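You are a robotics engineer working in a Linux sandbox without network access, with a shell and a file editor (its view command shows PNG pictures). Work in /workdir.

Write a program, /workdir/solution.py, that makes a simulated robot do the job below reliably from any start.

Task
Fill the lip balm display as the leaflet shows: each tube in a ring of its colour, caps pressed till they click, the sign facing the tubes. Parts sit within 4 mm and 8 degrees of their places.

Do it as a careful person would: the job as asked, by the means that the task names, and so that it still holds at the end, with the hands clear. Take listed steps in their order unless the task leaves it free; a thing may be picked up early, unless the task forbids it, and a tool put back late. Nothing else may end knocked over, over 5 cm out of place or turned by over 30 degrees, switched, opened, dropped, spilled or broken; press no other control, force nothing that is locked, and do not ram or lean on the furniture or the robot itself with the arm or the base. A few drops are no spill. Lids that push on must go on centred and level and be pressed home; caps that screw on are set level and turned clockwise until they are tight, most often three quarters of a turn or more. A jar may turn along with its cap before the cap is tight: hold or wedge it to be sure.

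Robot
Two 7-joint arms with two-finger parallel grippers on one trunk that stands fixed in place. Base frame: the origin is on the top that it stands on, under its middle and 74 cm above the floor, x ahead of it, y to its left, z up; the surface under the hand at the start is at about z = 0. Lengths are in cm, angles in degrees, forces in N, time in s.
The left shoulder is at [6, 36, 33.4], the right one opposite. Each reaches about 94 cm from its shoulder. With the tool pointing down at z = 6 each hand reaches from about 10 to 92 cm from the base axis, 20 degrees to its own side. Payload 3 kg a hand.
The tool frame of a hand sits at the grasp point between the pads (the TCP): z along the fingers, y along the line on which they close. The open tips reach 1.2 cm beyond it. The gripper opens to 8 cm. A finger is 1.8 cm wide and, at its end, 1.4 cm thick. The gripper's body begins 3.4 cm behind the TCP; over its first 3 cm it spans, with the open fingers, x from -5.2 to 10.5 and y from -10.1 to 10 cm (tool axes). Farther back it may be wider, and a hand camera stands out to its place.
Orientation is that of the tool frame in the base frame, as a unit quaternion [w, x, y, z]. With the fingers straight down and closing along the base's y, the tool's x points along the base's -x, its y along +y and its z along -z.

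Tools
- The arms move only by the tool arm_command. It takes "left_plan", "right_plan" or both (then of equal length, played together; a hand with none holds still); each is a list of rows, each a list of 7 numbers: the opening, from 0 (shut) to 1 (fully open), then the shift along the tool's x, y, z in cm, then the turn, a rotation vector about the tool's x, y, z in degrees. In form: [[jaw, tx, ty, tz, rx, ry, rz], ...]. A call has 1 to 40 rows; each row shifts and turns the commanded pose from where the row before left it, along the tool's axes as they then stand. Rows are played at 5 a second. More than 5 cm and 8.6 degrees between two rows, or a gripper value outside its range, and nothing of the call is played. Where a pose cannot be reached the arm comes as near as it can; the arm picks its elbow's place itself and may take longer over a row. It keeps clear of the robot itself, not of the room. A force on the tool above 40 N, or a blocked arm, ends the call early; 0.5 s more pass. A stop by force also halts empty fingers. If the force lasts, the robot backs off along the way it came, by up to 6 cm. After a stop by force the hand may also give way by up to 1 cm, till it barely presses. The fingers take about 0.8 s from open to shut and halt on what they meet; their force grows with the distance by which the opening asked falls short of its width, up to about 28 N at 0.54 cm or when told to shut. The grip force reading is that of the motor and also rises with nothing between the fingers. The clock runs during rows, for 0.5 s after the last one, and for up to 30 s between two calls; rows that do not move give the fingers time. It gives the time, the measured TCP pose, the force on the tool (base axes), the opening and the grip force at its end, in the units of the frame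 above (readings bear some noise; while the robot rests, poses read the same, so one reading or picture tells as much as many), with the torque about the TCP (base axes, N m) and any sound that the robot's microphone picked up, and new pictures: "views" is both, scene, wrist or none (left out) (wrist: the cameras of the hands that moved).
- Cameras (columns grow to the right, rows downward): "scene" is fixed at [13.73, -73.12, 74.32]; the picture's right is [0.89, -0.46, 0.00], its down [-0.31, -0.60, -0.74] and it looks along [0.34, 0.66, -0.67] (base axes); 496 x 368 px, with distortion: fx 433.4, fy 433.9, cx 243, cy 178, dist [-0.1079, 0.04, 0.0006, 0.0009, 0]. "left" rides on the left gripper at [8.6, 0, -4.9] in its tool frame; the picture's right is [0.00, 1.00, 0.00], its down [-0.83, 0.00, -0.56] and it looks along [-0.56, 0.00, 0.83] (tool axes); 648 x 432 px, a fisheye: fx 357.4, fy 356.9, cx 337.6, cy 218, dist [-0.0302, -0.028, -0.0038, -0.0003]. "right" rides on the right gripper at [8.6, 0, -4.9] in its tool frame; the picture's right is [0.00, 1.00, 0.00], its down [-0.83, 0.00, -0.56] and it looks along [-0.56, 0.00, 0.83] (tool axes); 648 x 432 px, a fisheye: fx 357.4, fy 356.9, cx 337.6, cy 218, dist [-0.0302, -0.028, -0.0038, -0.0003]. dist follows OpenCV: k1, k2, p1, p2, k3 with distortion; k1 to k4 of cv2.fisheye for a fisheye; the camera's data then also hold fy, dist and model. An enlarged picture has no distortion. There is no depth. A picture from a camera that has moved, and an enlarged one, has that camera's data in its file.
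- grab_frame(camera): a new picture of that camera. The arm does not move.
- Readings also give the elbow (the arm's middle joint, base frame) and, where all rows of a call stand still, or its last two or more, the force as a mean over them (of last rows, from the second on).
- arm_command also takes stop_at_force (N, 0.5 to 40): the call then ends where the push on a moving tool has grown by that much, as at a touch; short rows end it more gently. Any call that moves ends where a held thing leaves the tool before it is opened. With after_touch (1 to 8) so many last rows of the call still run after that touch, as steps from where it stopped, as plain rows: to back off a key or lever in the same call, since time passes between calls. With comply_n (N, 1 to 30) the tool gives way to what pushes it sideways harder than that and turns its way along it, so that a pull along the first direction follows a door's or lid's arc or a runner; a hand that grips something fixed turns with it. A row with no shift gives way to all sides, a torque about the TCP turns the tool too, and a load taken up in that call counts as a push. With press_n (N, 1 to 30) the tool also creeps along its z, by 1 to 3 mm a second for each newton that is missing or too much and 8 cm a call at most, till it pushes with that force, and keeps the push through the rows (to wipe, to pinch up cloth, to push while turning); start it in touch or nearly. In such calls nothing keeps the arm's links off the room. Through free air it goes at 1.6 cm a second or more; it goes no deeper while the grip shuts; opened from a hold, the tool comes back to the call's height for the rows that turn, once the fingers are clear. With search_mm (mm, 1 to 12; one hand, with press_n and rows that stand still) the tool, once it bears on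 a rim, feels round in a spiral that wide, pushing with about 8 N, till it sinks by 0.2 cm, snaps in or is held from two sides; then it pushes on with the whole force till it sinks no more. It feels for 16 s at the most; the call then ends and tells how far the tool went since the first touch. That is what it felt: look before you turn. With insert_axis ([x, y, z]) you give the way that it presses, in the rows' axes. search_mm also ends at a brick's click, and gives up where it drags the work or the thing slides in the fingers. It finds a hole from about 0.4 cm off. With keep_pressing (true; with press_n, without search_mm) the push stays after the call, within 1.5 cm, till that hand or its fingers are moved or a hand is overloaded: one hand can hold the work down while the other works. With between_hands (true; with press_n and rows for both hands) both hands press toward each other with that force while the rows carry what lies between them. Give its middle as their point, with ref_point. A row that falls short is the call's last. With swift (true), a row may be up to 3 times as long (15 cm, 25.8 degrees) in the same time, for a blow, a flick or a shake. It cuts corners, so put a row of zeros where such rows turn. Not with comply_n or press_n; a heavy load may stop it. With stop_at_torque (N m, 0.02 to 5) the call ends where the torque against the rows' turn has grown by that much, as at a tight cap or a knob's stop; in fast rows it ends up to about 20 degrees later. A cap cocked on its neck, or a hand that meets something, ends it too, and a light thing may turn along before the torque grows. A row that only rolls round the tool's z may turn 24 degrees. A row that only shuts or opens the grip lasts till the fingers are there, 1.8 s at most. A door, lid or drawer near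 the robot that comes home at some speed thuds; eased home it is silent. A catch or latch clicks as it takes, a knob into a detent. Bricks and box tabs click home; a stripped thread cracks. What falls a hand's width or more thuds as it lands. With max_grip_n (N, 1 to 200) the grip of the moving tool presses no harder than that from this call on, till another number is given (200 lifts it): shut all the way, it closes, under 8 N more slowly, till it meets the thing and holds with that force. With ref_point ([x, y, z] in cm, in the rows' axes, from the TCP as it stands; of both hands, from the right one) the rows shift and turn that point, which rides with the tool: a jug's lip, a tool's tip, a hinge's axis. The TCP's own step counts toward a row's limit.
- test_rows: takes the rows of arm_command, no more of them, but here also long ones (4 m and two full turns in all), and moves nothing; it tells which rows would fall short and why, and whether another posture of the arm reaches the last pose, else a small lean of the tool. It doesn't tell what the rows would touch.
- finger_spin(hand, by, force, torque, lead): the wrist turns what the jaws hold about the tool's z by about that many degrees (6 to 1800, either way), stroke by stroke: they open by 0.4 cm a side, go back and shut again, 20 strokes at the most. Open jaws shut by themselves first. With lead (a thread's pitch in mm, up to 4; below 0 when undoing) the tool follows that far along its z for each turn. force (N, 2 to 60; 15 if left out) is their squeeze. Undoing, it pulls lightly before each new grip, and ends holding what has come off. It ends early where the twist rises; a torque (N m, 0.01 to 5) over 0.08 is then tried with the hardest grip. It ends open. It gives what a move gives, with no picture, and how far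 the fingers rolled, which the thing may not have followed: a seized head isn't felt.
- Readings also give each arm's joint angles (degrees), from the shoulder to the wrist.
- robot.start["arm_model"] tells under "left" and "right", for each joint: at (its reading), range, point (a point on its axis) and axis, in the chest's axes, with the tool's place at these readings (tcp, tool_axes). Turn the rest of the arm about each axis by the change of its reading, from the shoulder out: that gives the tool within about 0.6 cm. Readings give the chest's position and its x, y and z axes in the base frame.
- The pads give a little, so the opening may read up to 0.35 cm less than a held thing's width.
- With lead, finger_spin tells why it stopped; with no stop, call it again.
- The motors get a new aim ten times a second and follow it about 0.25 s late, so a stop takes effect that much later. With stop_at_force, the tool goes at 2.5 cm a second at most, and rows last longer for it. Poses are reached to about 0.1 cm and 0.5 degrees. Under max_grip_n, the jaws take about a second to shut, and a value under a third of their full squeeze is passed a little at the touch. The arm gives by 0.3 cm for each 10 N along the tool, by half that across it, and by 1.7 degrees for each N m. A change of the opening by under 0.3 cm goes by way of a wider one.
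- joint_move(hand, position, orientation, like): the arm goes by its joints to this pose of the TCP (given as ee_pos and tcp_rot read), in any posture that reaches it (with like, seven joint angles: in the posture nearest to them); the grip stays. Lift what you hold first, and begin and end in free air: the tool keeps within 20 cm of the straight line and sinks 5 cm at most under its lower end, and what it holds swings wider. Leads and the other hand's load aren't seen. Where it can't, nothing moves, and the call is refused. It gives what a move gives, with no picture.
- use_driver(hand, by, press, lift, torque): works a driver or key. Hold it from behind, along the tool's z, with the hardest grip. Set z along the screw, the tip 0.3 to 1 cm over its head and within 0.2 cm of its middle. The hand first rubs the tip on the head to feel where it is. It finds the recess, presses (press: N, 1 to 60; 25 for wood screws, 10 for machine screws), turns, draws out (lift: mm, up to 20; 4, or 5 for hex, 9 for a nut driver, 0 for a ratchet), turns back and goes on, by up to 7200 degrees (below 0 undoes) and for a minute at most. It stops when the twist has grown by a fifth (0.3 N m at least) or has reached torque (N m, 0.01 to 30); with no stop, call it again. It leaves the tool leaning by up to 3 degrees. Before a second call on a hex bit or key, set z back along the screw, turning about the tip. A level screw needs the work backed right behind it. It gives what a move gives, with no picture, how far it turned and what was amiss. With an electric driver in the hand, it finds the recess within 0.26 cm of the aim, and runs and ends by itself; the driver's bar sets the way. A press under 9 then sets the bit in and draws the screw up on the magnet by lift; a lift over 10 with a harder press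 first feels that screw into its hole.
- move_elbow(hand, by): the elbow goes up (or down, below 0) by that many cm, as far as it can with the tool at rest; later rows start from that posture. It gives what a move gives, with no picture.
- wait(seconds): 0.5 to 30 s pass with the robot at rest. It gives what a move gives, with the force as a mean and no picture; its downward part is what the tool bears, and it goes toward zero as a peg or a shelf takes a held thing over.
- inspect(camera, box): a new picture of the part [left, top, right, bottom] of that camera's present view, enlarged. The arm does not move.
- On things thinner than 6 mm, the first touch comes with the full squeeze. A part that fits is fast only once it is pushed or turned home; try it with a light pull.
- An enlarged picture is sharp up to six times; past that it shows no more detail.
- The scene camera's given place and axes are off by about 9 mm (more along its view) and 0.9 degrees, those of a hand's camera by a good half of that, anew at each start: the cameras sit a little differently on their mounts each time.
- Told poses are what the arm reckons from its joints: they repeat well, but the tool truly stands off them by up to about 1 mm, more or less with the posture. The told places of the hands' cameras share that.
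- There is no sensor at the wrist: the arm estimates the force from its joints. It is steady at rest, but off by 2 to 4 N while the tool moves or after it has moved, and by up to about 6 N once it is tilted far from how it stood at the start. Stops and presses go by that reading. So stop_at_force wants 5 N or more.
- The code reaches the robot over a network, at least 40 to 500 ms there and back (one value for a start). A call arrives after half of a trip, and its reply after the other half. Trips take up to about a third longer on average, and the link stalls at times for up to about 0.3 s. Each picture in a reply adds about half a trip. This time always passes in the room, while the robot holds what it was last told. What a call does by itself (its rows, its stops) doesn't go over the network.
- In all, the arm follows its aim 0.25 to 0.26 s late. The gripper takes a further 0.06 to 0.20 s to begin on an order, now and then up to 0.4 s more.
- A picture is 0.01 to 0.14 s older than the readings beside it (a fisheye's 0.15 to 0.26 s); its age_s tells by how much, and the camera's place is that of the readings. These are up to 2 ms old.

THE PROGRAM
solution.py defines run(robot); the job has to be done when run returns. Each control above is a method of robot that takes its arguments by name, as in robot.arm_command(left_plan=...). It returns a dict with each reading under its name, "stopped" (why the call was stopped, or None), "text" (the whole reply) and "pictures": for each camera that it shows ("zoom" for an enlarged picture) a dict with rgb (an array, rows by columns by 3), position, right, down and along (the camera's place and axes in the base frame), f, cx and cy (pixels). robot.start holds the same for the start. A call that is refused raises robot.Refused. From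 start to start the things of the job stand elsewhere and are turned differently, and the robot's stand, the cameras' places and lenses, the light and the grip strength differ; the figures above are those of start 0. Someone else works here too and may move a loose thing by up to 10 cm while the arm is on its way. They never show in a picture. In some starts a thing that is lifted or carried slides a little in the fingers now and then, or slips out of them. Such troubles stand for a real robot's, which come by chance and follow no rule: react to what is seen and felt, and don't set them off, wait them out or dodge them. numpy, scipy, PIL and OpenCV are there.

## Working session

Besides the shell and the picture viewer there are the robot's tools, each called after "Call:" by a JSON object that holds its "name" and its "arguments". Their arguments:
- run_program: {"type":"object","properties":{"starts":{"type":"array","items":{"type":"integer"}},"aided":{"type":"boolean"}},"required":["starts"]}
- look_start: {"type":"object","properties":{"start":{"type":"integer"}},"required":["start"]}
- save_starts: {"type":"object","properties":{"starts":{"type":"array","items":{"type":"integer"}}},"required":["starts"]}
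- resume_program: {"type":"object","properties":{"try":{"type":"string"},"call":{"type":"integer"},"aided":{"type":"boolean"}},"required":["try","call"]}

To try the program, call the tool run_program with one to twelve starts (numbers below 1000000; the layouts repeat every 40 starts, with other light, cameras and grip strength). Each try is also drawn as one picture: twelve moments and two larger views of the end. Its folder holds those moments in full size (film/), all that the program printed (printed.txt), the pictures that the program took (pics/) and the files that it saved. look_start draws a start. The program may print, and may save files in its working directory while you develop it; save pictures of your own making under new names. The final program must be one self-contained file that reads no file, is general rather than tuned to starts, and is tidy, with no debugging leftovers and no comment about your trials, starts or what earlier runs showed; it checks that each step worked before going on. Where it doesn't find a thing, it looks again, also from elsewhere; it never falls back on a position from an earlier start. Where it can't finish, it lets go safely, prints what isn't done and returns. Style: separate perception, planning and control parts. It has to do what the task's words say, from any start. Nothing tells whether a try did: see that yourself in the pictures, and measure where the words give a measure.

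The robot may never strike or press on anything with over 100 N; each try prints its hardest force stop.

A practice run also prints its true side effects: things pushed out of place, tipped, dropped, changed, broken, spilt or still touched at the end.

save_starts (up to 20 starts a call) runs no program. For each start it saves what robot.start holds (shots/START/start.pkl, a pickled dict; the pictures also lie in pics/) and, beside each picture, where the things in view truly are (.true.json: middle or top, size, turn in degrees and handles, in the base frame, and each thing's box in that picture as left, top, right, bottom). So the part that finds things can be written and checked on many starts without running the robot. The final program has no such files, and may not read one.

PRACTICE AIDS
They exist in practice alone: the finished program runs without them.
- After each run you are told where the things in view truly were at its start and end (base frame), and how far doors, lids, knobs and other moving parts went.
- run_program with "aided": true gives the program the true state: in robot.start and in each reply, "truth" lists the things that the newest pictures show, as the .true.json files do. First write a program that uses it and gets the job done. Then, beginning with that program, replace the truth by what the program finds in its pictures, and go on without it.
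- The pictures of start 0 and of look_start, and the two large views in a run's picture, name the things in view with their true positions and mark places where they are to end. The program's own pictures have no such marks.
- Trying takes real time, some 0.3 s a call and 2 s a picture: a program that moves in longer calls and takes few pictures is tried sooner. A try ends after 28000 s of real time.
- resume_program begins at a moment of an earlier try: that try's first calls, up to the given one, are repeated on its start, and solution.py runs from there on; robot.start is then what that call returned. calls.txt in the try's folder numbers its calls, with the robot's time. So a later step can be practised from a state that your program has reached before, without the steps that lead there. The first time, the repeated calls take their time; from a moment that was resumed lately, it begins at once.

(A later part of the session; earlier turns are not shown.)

```bash
cd /workdir/dev; cat src/2_perception.py | head -c 29000
```

```text
# =============================================================================
# Perception
# =============================================================================

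COLOURS = ("orange", "purple", "green")
PART_DOUBT = (0.3, 0.3, 0.05, 10.0, 0.5)
TUBE_DOUBT = (0.2, 0.2, 0.05, 0.1, 0.1)
LOAD_DOUBT = (0.3, 0.1, 0.3, 5.0)


@dataclass
class Camera:
    """What has been learnt about one hand's camera."""
    mount: np.ndarray = field(default_factory=lambda: np.zeros(6))
    table_tint: np.ndarray = None


class View:
    """One picture of a hand camera, and where the hand was."""

    def __init__(self, picture, camera, tool_at, tool_axes, gap):
        self.picture, self.camera = picture, camera
        self.tool_at, self.tool_axes = tool_at, tool_axes
        self.fingers = finger_shapes(tool_at, tool_axes, gap)
        self.focal = np.array([picture["f"], picture.get("fy", picture["f"])])
        self.middle = np.array([picture["cx"], picture["cy"]])
        self.fisheye = picture.get("model") == "fisheye"
        self.size = picture["rgb"].shape[:2]
        left, _, right = np.linalg.svd(np.array([picture[k] for k in ("right", "down", "along")]).T)
        self.told_axes = left @ right
        self.classes = {}
        self.remount()

    def remount(self):
        mount, tool = self.camera.mount, self.tool_axes
        self.eye = self.picture["position"] + tool @ mount[:3]
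        self.axes = tool @ turned(mount[3:]) @ tool.T @ self.told_axes

    def project(self, points):
        q = (points - self.eye) @ self.axes
        if self.fisheye:
            radius = np.hypot(q[..., 0], q[..., 1]) + 1e-9
            angle = np.minimum(np.arctan2(radius, q[..., 2]), 1.3)
            scale = angle * np.polyval([*self.picture["dist"][::-1], 1.0], angle ** 2) / radius
        else:
            scale = 1.0 / np.maximum(q[..., 2], 0.1)
        return q[..., :2] * scale[..., None] * self.focal + self.middle

    @staticmethod
    def read(image, pixels):
        flat = pixels.reshape(-1, 2).astype(np.float32)
        padded = np.pad(flat, ((0, -len(flat) % 1024), (0, 0))).reshape(-1, 1024, 2)
        values = cv2.remap(image, padded, None, cv2.INTER_LINEAR).reshape(-1, *image.shape[2:])
        return values[:len(flat)].reshape(pixels.shape[:-1] + image.shape[2:])

    def sample(self, image, points):
        return self.read(image, self.project(points))

    @cached_property
    def tint(self):
        """Red over green and blue over green, as logarithms: free of shading."""
        log = np.log(cv2.GaussianBlur(self.picture["rgb"].astype(np.float32), (0, 0), 0.8) + 4.0)
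        return log[..., ::2] - log[..., 1:2]

    @cached_property
    def tone(self):
        """Tint and brightness together, for finding edges."""
        log = np.log(cv2.GaussianBlur(self.picture["rgb"].astype(np.float32), (0, 0), 0.8) + 12.0)
        return np.dstack([2.5 * (log[..., ::2] - log[..., 1:2]), log.mean(-1)])

    @cached_property
    def pallor(self):
        """The weakest channel: high on the white block, low on rings and in holes."""
        least = cv2.GaussianBlur(self.picture["rgb"].astype(np.float32), (0, 0), 0.8).min(-1)
        return np.dstack([least / (np.percentile(least, 90) + 1.0)] * 2)

    def shade(self, name):
        """How well each pixel fits a class of colour, from 0 to 1."""
        if name not in self.classes:
            red, blue = np.moveaxis(self.tint - self.camera.table_tint, -1, 0)
            self.classes[name] = SHADES[name](red, blue).astype(np.float32)
        return self.classes[name]

    @cached_property
    def inside(self):
        rows, columns = np.indices(self.size)
        offset = (np.dstack([columns, rows]) - self.middle) / self.focal
        inside = np.linalg.norm(offset, axis=-1) < (0.88 if self.fisheye else np.inf)
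        inside[:2] = inside[-2:] = inside[:, :2] = inside[:, -2:] = False
        return inside

    def open_to(self, shapes, margin=0.3):
        """1 where the picture shows neither the hand nor any of these shapes."""
        mask = self.inside.astype(np.uint8)
        palm = Box(self.tool_at - 6.0 * self.tool_axes[:, 2], self.tool_axes, np.array([2.2, 10.2, 2.7]))
        for shape in [*shapes, *self.fingers, palm]:
            points = shape.skin(max(1.0, shape.span / 8))
            points = points[unit(points - self.eye) @ self.axes[:, 2] > 0.4]
            if len(points) > 2:
                pixels = np.clip(self.project(points), -3000, 3000).astype(np.int32)
                border = 2 * margin * self.focal[0] / max(np.linalg.norm(shape.centre - self.eye), 15.0)
                hull = cv2.convexHull(pixels)
                cv2.fillConvexPoly(mask, hull, 0)
                cv2.polylines(mask, [hull], True, 0, max(1, int(border)))
        return mask.astype(np.float32)

    def sees(self, points, shapes):
        """Which of the points lie in the picture with no shape before them."""
        seen = self.sample(self.inside.astype(np.float32), points) > 0.99
        steps = np.arange(0.3, 12.0, 0.3)[:, None, None]
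        rays = points + steps * unit(self.eye - points)
        for shape in [*shapes, *self.fingers]:
            if shape.distance(points[:1])[0] < 40.0:
                seen &= shape.distance(rays).min(0) > 0.03
        return seen


def paleness(red, blue):
    return (0.85 * blue - 0.53 * red) / 0.305


def warmth(red, blue):
    return red + 0.55 * blue


SHADES = {
    "white": lambda r, b: ramp(paleness(r, b), 0.3, 0.7) * ramp(np.abs(warmth(r, b) + 0.02), 0.14, 0.07),
    "orange": lambda r, b: ramp(r, 0.14, 0.28) * ramp(b, -0.12, -0.26),
    "purple": lambda r, b: ramp(b, 0.34, 0.5),
    "green": lambda r, b: ramp(r, -0.24, -0.44),
    "ring": lambda r, b: np.max([SHADES[colour](r, b) for colour in COLOURS], axis=0),
    "yellow": lambda r, b: ramp(b, -0.2, -0.32) * ramp(np.abs(r - 0.02), 0.2, 0.12),
    "brown": lambda r, b: (ramp(warmth(r, b), 0.04, 0.08) * ramp(warmth(r, b), 0.26, 0.2)
                           * ramp(np.abs(b), 0.28, 0.22)),
    "cream": lambda r, b: ramp(warmth(r, b), -0.015, -0.045) * ramp(b, -0.15, -0.05) * ramp(r, -0.3, -0.2),
    "wood": lambda r, b: (ramp(np.abs(warmth(r, b)), 0.1, 0.06) * ramp(paleness(r, b), 0.5, 0.3)
                          * ramp(b, -0.32, -0.24)),
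}


def table_tint(views):
    """The tint of the bare table: the commonest one in the work area."""
    points = lattice(np.arange(14.0, 48.0, 0.5), np.arange(-45.0, 45.0, 0.5), [0.0])
    tints = np.vstack([v.sample(v.tint, points)[v.sample(v.open_to([]), points) > 0.99] for v in views])
    middle = np.median(tints, axis=0)
    for _ in range(5):
        middle = tints[np.linalg.norm(tints - middle, axis=1) < 0.1].mean(0)
    return middle


def mosaic(views, masks, name, z):
    """Mean fit of a colour over the views at each cell of a level, and their number."""
    plane = Grid.plane(z)
    total, count = np.zeros(Grid.SHAPE), np.zeros(Grid.SHAPE)
    for view, mask in zip(views, masks):
        values = view.sample(np.dstack([view.shade(name) * mask, mask]), plane)
        total += values[..., 0]
        count += values[..., 1]
    return total / np.maximum(count, 0.5), count


# --- Fitting outlines to edges ------------------------------------------------

@dataclass
class Fit:
    values: np.ndarray
    support: float


def nearest_edges(view, image, points, tangents, reach):
    """For outline points: the edge pixel, the normal, px per cm and the contrast."""
    pixels = view.project(points)
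    along = unit(view.project(points + 0.01 * tangents) - pixels)
    normal = along[:, ::-1] * [1.0, -1.0]
    scale = view.focal[0] / np.linalg.norm(points - view.eye, axis=1)
    step = np.maximum(reach * scale, 2.5) / 10.0
    across = np.arange(-12, 13)[:, None, None, None] * (normal * step[:, None])
    beside = np.linspace(-0.06, 0.06, 5)[:, None, None] * (along * scale[:, None])
    profile = view.read(image, pixels + across + beside).mean(1)
    slope = np.linalg.norm(profile[4:] - profile[:-4], axis=-1)
    best = np.argmax(slope[1:-1] * np.exp(-0.5 * (np.arange(-9, 10)[:, None] / 9.0) ** 2), axis=0) + 1
    before, peak, after = (slope[best + k, np.arange(len(points))] for k in (-1, 0, 1))
    shift = np.clip(0.5 * (before - after) / np.minimum(before - 2 * peak + after, -1e-6), -1.0, 1.0)
    contrast = (peak - np.percentile(slope, 20, axis=0)) / np.minimum(4 * step / 3.0, 1.0)
    return pixels + normal * ((best - 10 + shift) * step)[:, None], normal, scale, contrast


def fit_outline(views, outline, start, doubt, blockers, reaches=(0.25, 0.15, 0.08, 0.06), layer="tone"):
    """Move an outline onto the edges that the views show.

    outline(values, view) gives points, tangents and which of them face the view;
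    doubt tells how far each value may be from start.
    """
    start = np.asarray(start, float)
    values, support = start.copy(), 0.0
    for reach in reaches:
        found = []
        for view in views:
            points, tangents, facing = outline(values, view)
            use = facing & view.sees(points, blockers)
            if use.any():
                edges = nearest_edges(view, getattr(view, layer), points[use], tangents[use], reach)
                found.append((view, use, *edges))
        if not found:
            return Fit(values, 0.0)
        trust = np.concatenate([ramp(f[5], 0.02, 0.2) for f in found])
        tolerance = np.concatenate([np.maximum(0.25 * reach, 0.5 / f[4]) for f in found])

        def misses(v):
            return np.concatenate([((view.project(outline(v, view)[0][use]) - edge) * normal).sum(1) / scale
                                   for view, use, edge, normal, scale, _ in found])

        base = misses(values)
        slopes = np.stack([(misses(values + 1e-3 * e) - base) / 1e-3 for e in np.eye(len(values))], 1)
        change = np.zeros(len(values))
        for _ in range(8):
            weight = trust / (1.0 + ((base + slopes @ change) / tolerance) ** 2) / (3 * tolerance) ** 2
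            prior = np.diag(1.0 / np.square(doubt))
            change = np.linalg.solve(slopes.T * weight @ slopes + prior,
                                     prior @ (start - values) - slopes.T * weight @ base)
        values = values + change
        agree = (np.abs(base + slopes @ change) < 2 * tolerance) & (trust > 0.2)
        support = agree.sum() / max(len(agree), 20)
    return Fit(values, support)


def circle(centre, first, second, radius, count):
    c, s, _ = direction(np.arange(count) * 360.0 / count).T[:, :, None]
    return centre + radius * (c * first + s * second), c * second - s * first


def ring_outline(values, view):
    block = Block(values[:3], values[3])
    rims = [circle(centre, *np.eye(3)[:2], RING_RADIUS, 24) for centre in block.place(RINGS)]
    points, tangents = (np.vstack(arrays) for arrays in zip(*rims))
    return points, tangents, np.ones(len(points), bool)


SIDES = {"tube": ((0.1, 4.5, RADIUS["tube"]), (4.8, 5.8, NECK_RADIUS)), "cap": ((0.1, 2.0, RADIUS["cap"]),)}
RIMS = {"tube": ((0.0, RADIUS["tube"], -1), (BODY_LENGTH, NECK_RADIUS, 0), (LENGTH["tube"], BALM_RADIUS, 1)),
        "cap": ((0.0, RADIUS["cap"], -1), (LENGTH["cap"], RADIUS["cap"], 1))}


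def part_outline(part, eye):
    offset = eye - part.foot
    height = offset @ part.axis
    toward = unit(offset - height * part.axis + 1e-6)
    distance = max(offset @ toward, 1.0)
    side = np.cross(part.axis, toward)
    pieces = []
    for (low, high, radius), sense in product(SIDES[part.kind], (-1, 1)):
        graze = radius / distance
        line = (part.foot + spread(low, high, 0.2)[:, None] * part.axis
                + radius * (graze * toward + sense * np.sqrt(1 - graze ** 2) * side))
        pieces.append((line, np.tile(part.axis, (len(line), 1)), np.full(len(line), distance > 2.0)))
    for level, radius, end in RIMS[part.kind]:
        centre = part.foot + level * part.axis
        points, tangents = circle(centre, toward, side, radius, 32)
        face_on = end * (height - level) > 0.5
        near = ((points - centre) @ toward > 0.25 * radius) & (distance > 2.0)
        pieces.append((points, tangents, (near & (radius != BALM_RADIUS)) | face_on))
    return tuple(np.concatenate(arrays) for arrays in zip(*pieces))


def measure_part(views, part, blockers, doubt, rough=False):
    """Refine a loose or seated part; doubt is for x, y, z, its turn and its lean."""
    def at(values):
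        axes = turned(values[3] * UP) @ turned(values[4] * unit(np.cross(UP, part.axis) + [1e-6, 0, 0]))
        return replace(part, centre=values[:3], axis=axes @ part.axis)

    fit = fit_outline(views, lambda values, view: part_outline(at(values), view.eye),
                      [*part.centre, 0.0, 0.0], doubt, blockers, (0.4, 0.3) * rough + (0.25, 0.15, 0.08, 0.06))
    return at(fit.values), fit.support


def shifted_load(load, values):
    """A held thing after a shift in the tool's frame and a turn about the closing line."""
    turn = about_y(values[3])
    return load.moved(turn, values[:3] + PAD_MIDDLE * (UP - turn @ UP))


def held_outline(load, view):
    thing = load.moved(view.tool_axes, view.tool_at)
    return sign_outline(thing, view.eye) if thing.kind == "sign" else part_outline(thing, view.eye)


def measure_load(views, load, doubt):
    """Refine how a thing lies between the pads."""
    fit = fit_outline(views, lambda values, view: held_outline(shifted_load(load, values), view),
                      np.zeros(4), doubt, [])
    return shifted_load(load, fit.values), fit.support


# --- The block ------------------------------------------------------------------

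def find_block(views, scene):
    """The block by its pattern of coloured rings on white, or None."""
    masks = [view.open_to(scene.robot) for view in views]
    local = np.moveaxis(np.mgrid[-52:53, -52:53], 0, -1) * Grid.STEP
    maps = {z: [mosaic(views, masks, name, z)[0].astype(np.float32) for name in ("ring", "white")]
            for z in (BACK_HEIGHT, FRONT_HEIGHT)}
    best = (0.0, None)
    for yaw in np.arange(0.0, 360.0, 4.0):
        uv = local @ about_z(yaw)[:2, :2]
        to_ring = np.linalg.norm(uv[:, :, None] - RINGS[:, :2], axis=-1).min(-1)
        top = (np.abs(uv) < [BLOCK_HALF_LENGTH, BLOCK_HALF_WIDTH]).all(-1)
        score = 0.0
        for z, tier in ((BACK_HEIGHT, uv[..., 1] > BLOCK_STEP), (FRONT_HEIGHT, uv[..., 1] < BLOCK_STEP)):
            for image, where in zip(maps[z], (to_ring < RING_RADIUS, top & (to_ring > 1.6))):
                kernel = (where & tier).astype(np.float32) / where.sum()
                score = score + 0.5 * cv2.filter2D(image, -1, kernel, borderType=cv2.BORDER_CONSTANT)
        if score.max() > best[0]:
            cell = np.unravel_index(score.argmax(), Grid.SHAPE)
            best = (score.max(), Block(np.array([*Grid.point(cell), 0.0]), wrap(yaw)))
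    return best[1] if best[0] > 0.55 else None


def measure_block(views, block, blockers, rough=False, fine=False):
    """The block as the rings' outer edges place it, and how well they agree."""
    reaches = (0.7, 0.5, 0.3, 0.2, 0.1, 0.06) if rough else (0.3, 0.2, 0.1, 0.06)
    fit = fit_outline(views, ring_outline, [*block.origin, block.yaw],
                      [0.3, 0.3, 0.01, 0.1] if fine else [1.0, 1.0, 0.1, 5.0], blockers, reaches, "pallor")
    return Block(fit.values[:3], fit.values[3]), fit.support


def ring_colours(views, block):
    colours = []
    for centre in block.place(RINGS):
        points = circle(centre, *np.eye(3)[:2], 0.9 * RING_RADIUS, 24)[0]
        colours.append(max(COLOURS, key=lambda c: sum(v.sample(v.shade(c), points).sum() for v in views)))
    return colours


def calibrate(camera, close_views, far_views, block):
    """Find how the camera sits on its hand from views of the rings.

    Gives the block, and how well the close views agree with it.
    """
    def outline(values, view):
        camera.mount = values[4:]
        view.remount()
        return ring_outline(values, view)

    values, doubt = [*block.origin, block.yaw, *np.zeros(6)], [1.0, 1.0, 0.1, 5.0] + [0.5] * 3 + [1.0] * 3
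    close = fit_outline(close_views, outline, values, doubt, [], (1.1, 1.0, 0.7, 0.5, 0.3, 0.2, 0.1, 0.06), "pallor")
    values = fit_outline(close_views + far_views, outline, close.values, doubt, [], (0.5, 0.3, 0.2, 0.1, 0.06),
                         "pallor").values
    camera.mount = values[4:]
    for view in close_views + far_views:
        view.remount()
    return Block(values[:3], values[3]), close.support


# --- The sign -------------------------------------------------------------------

def sign_outline(sign, eye):
    """The sign's edges that show from eye, and the rim of its flower."""
    local_eye = (eye - sign.centre) @ sign.axes
    pieces = []
    for k, first, second in product(range(3), (-1, 1), (-1, 1)):
        i, j = (k + 1) % 3, (k + 2) % 3
        line = np.zeros((5 if k == 1 else 30, 3))
        line[:, k] = np.linspace(-1.0, 1.0, len(line)) * (0.5 if k == 1 else 0.95)
        line[:, i], line[:, j] = first, second
        shown = first * local_eye[i] > SIGN_HALF[i] or second * local_eye[j] > SIGN_HALF[j]
        pieces.append((line * SIGN_HALF, np.tile(np.eye(3)[k], (len(line), 1)), np.full(len(line), shown)))
    flower = circle(np.array([0.0, -SIGN_HALF[1], FLOWER_HEIGHT]), *np.eye(3)[::2], FLOWER_RADIUS, 32)
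    pieces.append((*flower, np.full(32, unit(local_eye)[1] < -0.2)))
    points, tangents, facing = (np.concatenate(arrays) for arrays in zip(*pieces))
    return sign.centre + points @ sign.axes.T, tangents @ sign.axes.T, facing


def edge_field(views, masks, z):
    """At each cell of a level, the edge that the views agree on, as a complex number of twice its angle."""
    plane = Grid.plane(z)
    total, count = np.zeros(Grid.SHAPE, complex), np.zeros(Grid.SHAPE)
    for view, mask in zip(views, masks):
        level = view.sample(np.dstack([cv2.GaussianBlur(view.tone, (0, 0), 1.5), mask]), plane)
        along_x, along_y = np.gradient(level[..., :3], axis=(0, 1))
        square = ((along_y - 1j * along_x) ** 2).sum(-1)
        total += level[..., 3] * square / (np.abs(square) + 0.04 ** 2)
        count += level[..., 3]
    return total / (count + 1.5)


def find_sign(views, scene):
    """The standing sign by its top edge, or None. Its cream side is the front."""
    known = scene.robot + scene.block.shapes() + scene.fitted()
    masks = [view.open_to(known) for view in views]
    level = TRAY_FLOOR + SIGN_HALF[2]
    edges = edge_field(views, masks, level + SIGN_HALF[2])
    local = np.moveaxis(np.mgrid[-34:35, -34:35], 0, -1) * Grid.STEP
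    yaws, scores = np.arange(0.0, 180.0, 3.0), []
    for yaw in yaws:
        along, across = np.moveaxis(np.abs(local @ about_z(yaw)[:2, :2]), -1, 0)
        kernel = ramp(across, 0.4, 0.15) * np.select([along < SIGN_HALF[0], along < SIGN_HALF[0] + 1.5], [1.0, -1.0])
        aligned = (edges * np.exp(-2j * np.radians(yaw))).real.astype(np.float32)
        scores.append(cv2.filter2D(aligned, -1, kernel / kernel.clip(0).sum(), borderType=cv2.BORDER_CONSTANT))
    best, turn = np.max(scores, axis=0), np.argmax(scores, axis=0)
    peaks = sorted(map(tuple, np.argwhere(best == ndimage.maximum_filter(best, 17))), key=lambda cell: -best[cell])
    face = lattice(np.arange(-6.0, 6.1, 1.0), [-SIGN_HALF[1]], np.arange(-2.0, 5.6, 1.0))

    def cream(sign):
        points = sign.centre + face @ sign.axes.T
        weights = [ramp(unit(sign.centre - view.eye) @ sign.axes[:, 1], 0.1, 0.3) * view.sample(mask, points)
                   for view, mask in zip(views, masks)]
        fits = [view.sample(np.maximum(view.shade("cream"), view.shade("white")), points) for view in views]
        return np.sum(np.multiply(weights, fits)) / (np.sum(weights) + 10.0)

    found = []
    for cell in peaks[:4]:
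        sides = [Sign(np.array([*Grid.point(cell), level]), about_z(yaws[turn[cell]] + flip)) for flip in (0.0, 180.0)]
        sign, support = measure_sign(views, max(sides, key=cream), known, rough=True)
        if support > 0.45 and cream(sign) > 0.15:
            found.append((support + best[cell], sign))
    return max(found, key=lambda pair: pair[0])[1] if found else None


def measure_sign(views, sign, blockers, rough=False):
    def at(values):
        return Sign(values[:3], about_z(values[3]))

    fit = fit_outline(views, lambda values, view: sign_outline(at(values), view.eye), [*sign.centre, sign.yaw],
                      [0.5, 0.5, 0.1, 2.0], blockers + [sign.holder()],
                      (0.7, 0.4, 0.25, 0.15) if rough else (0.25, 0.15, 0.08, 0.06))
    return at(fit.values), fit.support


# --- Trays, leaflet and clutter ---------------------------------------------------

def largest_patch(mask):
    labels, count = ndimage.label(mask)
    return labels == np.argmax(np.bincount(labels.ravel())[1:]) + 1 if count else mask


def find_trays(views, scene):
    masks = [view.open_to(scene.large()) for view in views]
    trays = []
    for name in ("yellow", "brown"):
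        fits = (mosaic(views, masks, name, TRAY_RIM)[0] > 0.5).astype(np.uint8)
        patch = largest_patch(cv2.morphologyEx(fits, cv2.MORPH_OPEN, Grid.disc(0.8)))
        if patch.sum() * Grid.STEP ** 2 > 100.0:
            centre, size, angle = cv2.minAreaRect(Grid.point(np.argwhere(patch)).astype(np.float32))
            trays.append(Box(np.array([*centre, 0.0]), about_z(angle), np.array([*size, 2 * TRAY_FLOOR]) / 2))
    return trays


def find_leaflet(views, scene):
    """The leaning leaflet, from the straight line where its white face meets the table."""
    masks = [view.open_to(scene.large()) for view in views]
    white, count = mosaic(views, masks, "white", 0.0)
    white = cv2.morphologyEx(((white > 0.5) & (count > 0.5)).astype(np.uint8), cv2.MORPH_OPEN, Grid.disc(0.6))
    bare = (mosaic(views, masks, "wood", 0.0)[0] > 0.5).astype(np.float32)
    behind = cv2.blur(white.astype(np.float32), (1, 16), anchor=(0, 0))
    before = cv2.blur(bare, (1, 6), anchor=(0, 5))
    border = (white[1:] > white[:-1]) & (behind[1:] > 0.7) & (before[:-1] > 0.5)
    points = Grid.point(np.argwhere(border) + [0.5, 0.0])
    if len(points) < 40:
        return None
    lines = [(yaw, points @ direction(yaw)[:2]) for yaw in np.arange(-20.0, 20.1, 0.5)]
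    votes = [(np.abs(depth[:, None] - depth) < 0.3) for _, depth in lines]
    k = int(np.argmax([v.sum(1).max() for v in votes]))
    yaw, depth = lines[k]
    on_line = votes[k][votes[k].sum(1).argmax()]
    if on_line.sum() < 40:
        return None
    axes = about_z(yaw)
    across = spread(Grid.LOW[1], Grid.HIGH[1], Grid.STEP)
    strip = np.stack([np.full_like(across, depth[on_line].mean() + 0.8), across, 0 * across], 1) @ axes.T
    stretch = ndimage.binary_closing((white > 0)[Grid.cell(strip)] | (count < 0.5)[Grid.cell(strip)], np.ones(12))
    labels = ndimage.label(stretch)[0]
    votes = labels[np.clip(np.searchsorted(across, points[on_line] @ axes[:2, 1]), 0, len(across) - 1)]
    ends = across[labels == np.bincount(votes[votes > 0], minlength=2).argmax()][[0, -1]]
    foot = axes @ [depth[on_line].mean(), ends.mean(), 0.0]
    half = np.array([7.0, np.ptp(ends) / 2 + 0.5, LEAFLET_LENGTH / 2])
    axes = axes @ about_y(LEAFLET_LEAN)
    return Box(foot + axes @ (half * [1, 0, 1]), axes, half)


def find_clutter(views, scene):
    """Cells where no view shows the bare table or a tray's floor behind."""
    masks = [view.open_to(scene.large() + scene.fitted() + [p.shape for p in scene.loose], 0.2) for view in views]
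    footprints, below = [], True
    for z in Clutter.LEVELS:
        plane = Grid.plane(z - 0.3)
        bare, count = np.zeros(Grid.SHAPE), np.zeros(Grid.SHAPE)
        for view, mask in zip(views, masks):
            ground = np.minimum(view.shade("wood") + view.shade("yellow") + view.shade("brown"), 1.0)
            values = view.sample(np.dstack([ground * mask, mask]), plane)
            bare += values[..., 0]
            count += values[..., 1]
        taken = ((count > 1.5) & (bare < 0.25 * count) & below).astype(np.uint8)
        below = cv2.morphologyEx(taken, cv2.MORPH_OPEN, Grid.disc(0.1 + 0.25 * z)) > 0
        footprints.append(below)
    return Clutter(footprints)


# --- Tubes and caps -----------------------------------------------------------------

def silhouette_score(views, masks, kind, colour, centres, axes):
    """How well parts at these places stand out from their ground on all sides, from 0 to 1."""
    tube, margin = kind == "tube", 0.22
    half = (BODY_LENGTH if tube else LENGTH[kind]) / 2
    bodies = centres + axes * (half - LENGTH[kind] / 2)
    stations = np.linspace(-0.4 if tube else -0.75, 0.75, 4)
    pattern = np.array([(0.0, side, t, 0.0) for side in (-1, 1) for t in stations]
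                       + [(-end * np.cos(a), np.sin(a), end, 1.0) for end in (-1, 1)
                          for a in np.radians([-60.0, -20.0, 20.0, 60.0])])
    total, count = np.zeros(len(centres)), np.zeros(len(centres))
    for view, mask in zip(views, masks):
        sight = unit(view.eye - bodies)
        facing = (sight * axes).sum(1, keepdims=True)
        toward = unit(sight - facing * axes + 1e-6)
        frame = np.stack([toward * np.sign(facing), np.cross(axes, toward), axes], 1)
        layers = np.dstack([view.shade(colour), mask])
        inner, outer = (view.sample(layers, bodies[:, None] + (pattern[:, :3] * np.stack(
            [np.full(16, RADIUS[kind] + m)] * 2 + [half + m * pattern[:, 3]], 1)) @ frame)
                        for m in (-margin, margin))
        shown = (inner[..., 1] * outer[..., 1]).reshape(-1, 4, 4)
        weight = shown.mean(2)
        contrast = (shown * (inner[..., 0] - outer[..., 0]).reshape(-1, 4, 4)).mean(2) / (weight + 1e-6)
        needed = np.ones(4)
        if tube:
            spots = (centres + 0.6 * toward)[:, None] + axes[:, None] * np.array([0.3, 0.9, 2.0, 2.4])[:, None]
            pallor = view.sample(view.pallor, spots)[..., 0] + 0.03
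            contrast[:, 3] = ramp(pallor[:, 2:].mean(1) / pallor[:, :2].mean(1), 1.15, 1.7)
            weight, needed[2] = weight * ramp(np.abs(facing), 0.99, 0.9), 0.0
        mean = (weight * contrast).sum(1) / (weight.sum(1) + 1e-6)
        worst = (mean[:, None] + needed * weight * (contrast - mean[:, None])).min(1)
        trust = weight.mean(1) ** 2 * np.minimum(45.0 / norms(view.eye - bodies), 2.0) ** 2
        total += trust * (mean + worst) / 2
        count += trust
    return total / (count + 0.15)


def settle(views, masks, part):
    """The pose near this one whose silhouette fits best. Only a lying part may be propped up."""
    lying = not part.upright
    propped = lying and len(views) > 2
    stencil = lattice(*([-1.0, 0.0, 1.0] if free else [0.0] for free in (True, True, propped, lying, propped)))
    turn = 20.0 / LENGTH[part.kind]
    values = np.array([*part.centre, heading(part.axis), angle_between(part.axis, UP)])
    for size in (1.0, 1.0, 1.0, 0.5, 0.5, 0.25):
        trials = values + size * stencil * [0.15, 0.15, 0.15, turn, turn]
        axes, rise = direction(*trials[:, 3:].T), trials[:, 2] - part.centre[2]
        scores = silhouette_score(views, masks, part.kind, part.colour, trials[:, :3], axes)
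        scores -= 0.2 * np.abs(rise) + lying * 2.0 * np.maximum(np.abs(axes[:, 2]) * LENGTH[part.kind] / 2 - rise, 0.0)
        values = trials[np.argmax(scores - 1e-3 * np.abs(stencil).sum(1))]
    return replace(part, centre=values[:3], axis=direction(*values[3:]), score=float(scores.max()))


def find_parts(views, scene, near=None, within=np.inf):
    """All loose tubes and caps, standing or lying, that the views show."""
    known = scene.large() + scene.fitted()
    masks = [view.open_to(known) for view in views]
    plane = Grid.plane(0.0)
    area = np.min([shape.distance(plane + UP) for shape in known], axis=0) > 0.3
    if near is not None:
        area &= np.linalg.norm(plane[..., :2] - near[:2], axis=-1) < within
    trials = []
    for colour in ("white", *COLOURS):
        kind = "cap" if colour == "white" else "tube"
        for height, turns in ((LENGTH[kind] / 2, [None]), (RADIUS[kind], np.arange(0.0, 360.0, 15.0))):
            fits = mosaic(views, masks, colour, height + 0.3)[0].astype(np.float32)
            core, ground = (cv2.GaussianBlur(fits, (0, 0), sigma / Grid.STEP) for sigma in (0.3, 1.4))
            seeds = area & (core > 0.4) & (core - ground > 0.17)
            if len(turns) > 1:
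                seeds[1::2], seeds[:, 1::2] = False, False
            centres = plane[seeds] + (scene.floor(plane[seeds]) + height)[:, None] * UP
            for turn in turns[:12 if kind == "cap" else None] if seeds.any() else ():
                axis = UP if turn is None else direction(turn)
                scores = silhouette_score(views, masks, kind, colour, centres, np.tile(axis, (len(centres), 1)))
                trials += [Part(kind, colour, c, axis, s) for c, s in zip(centres, scores) if s > 0.17]
    parts = []
    whi
```

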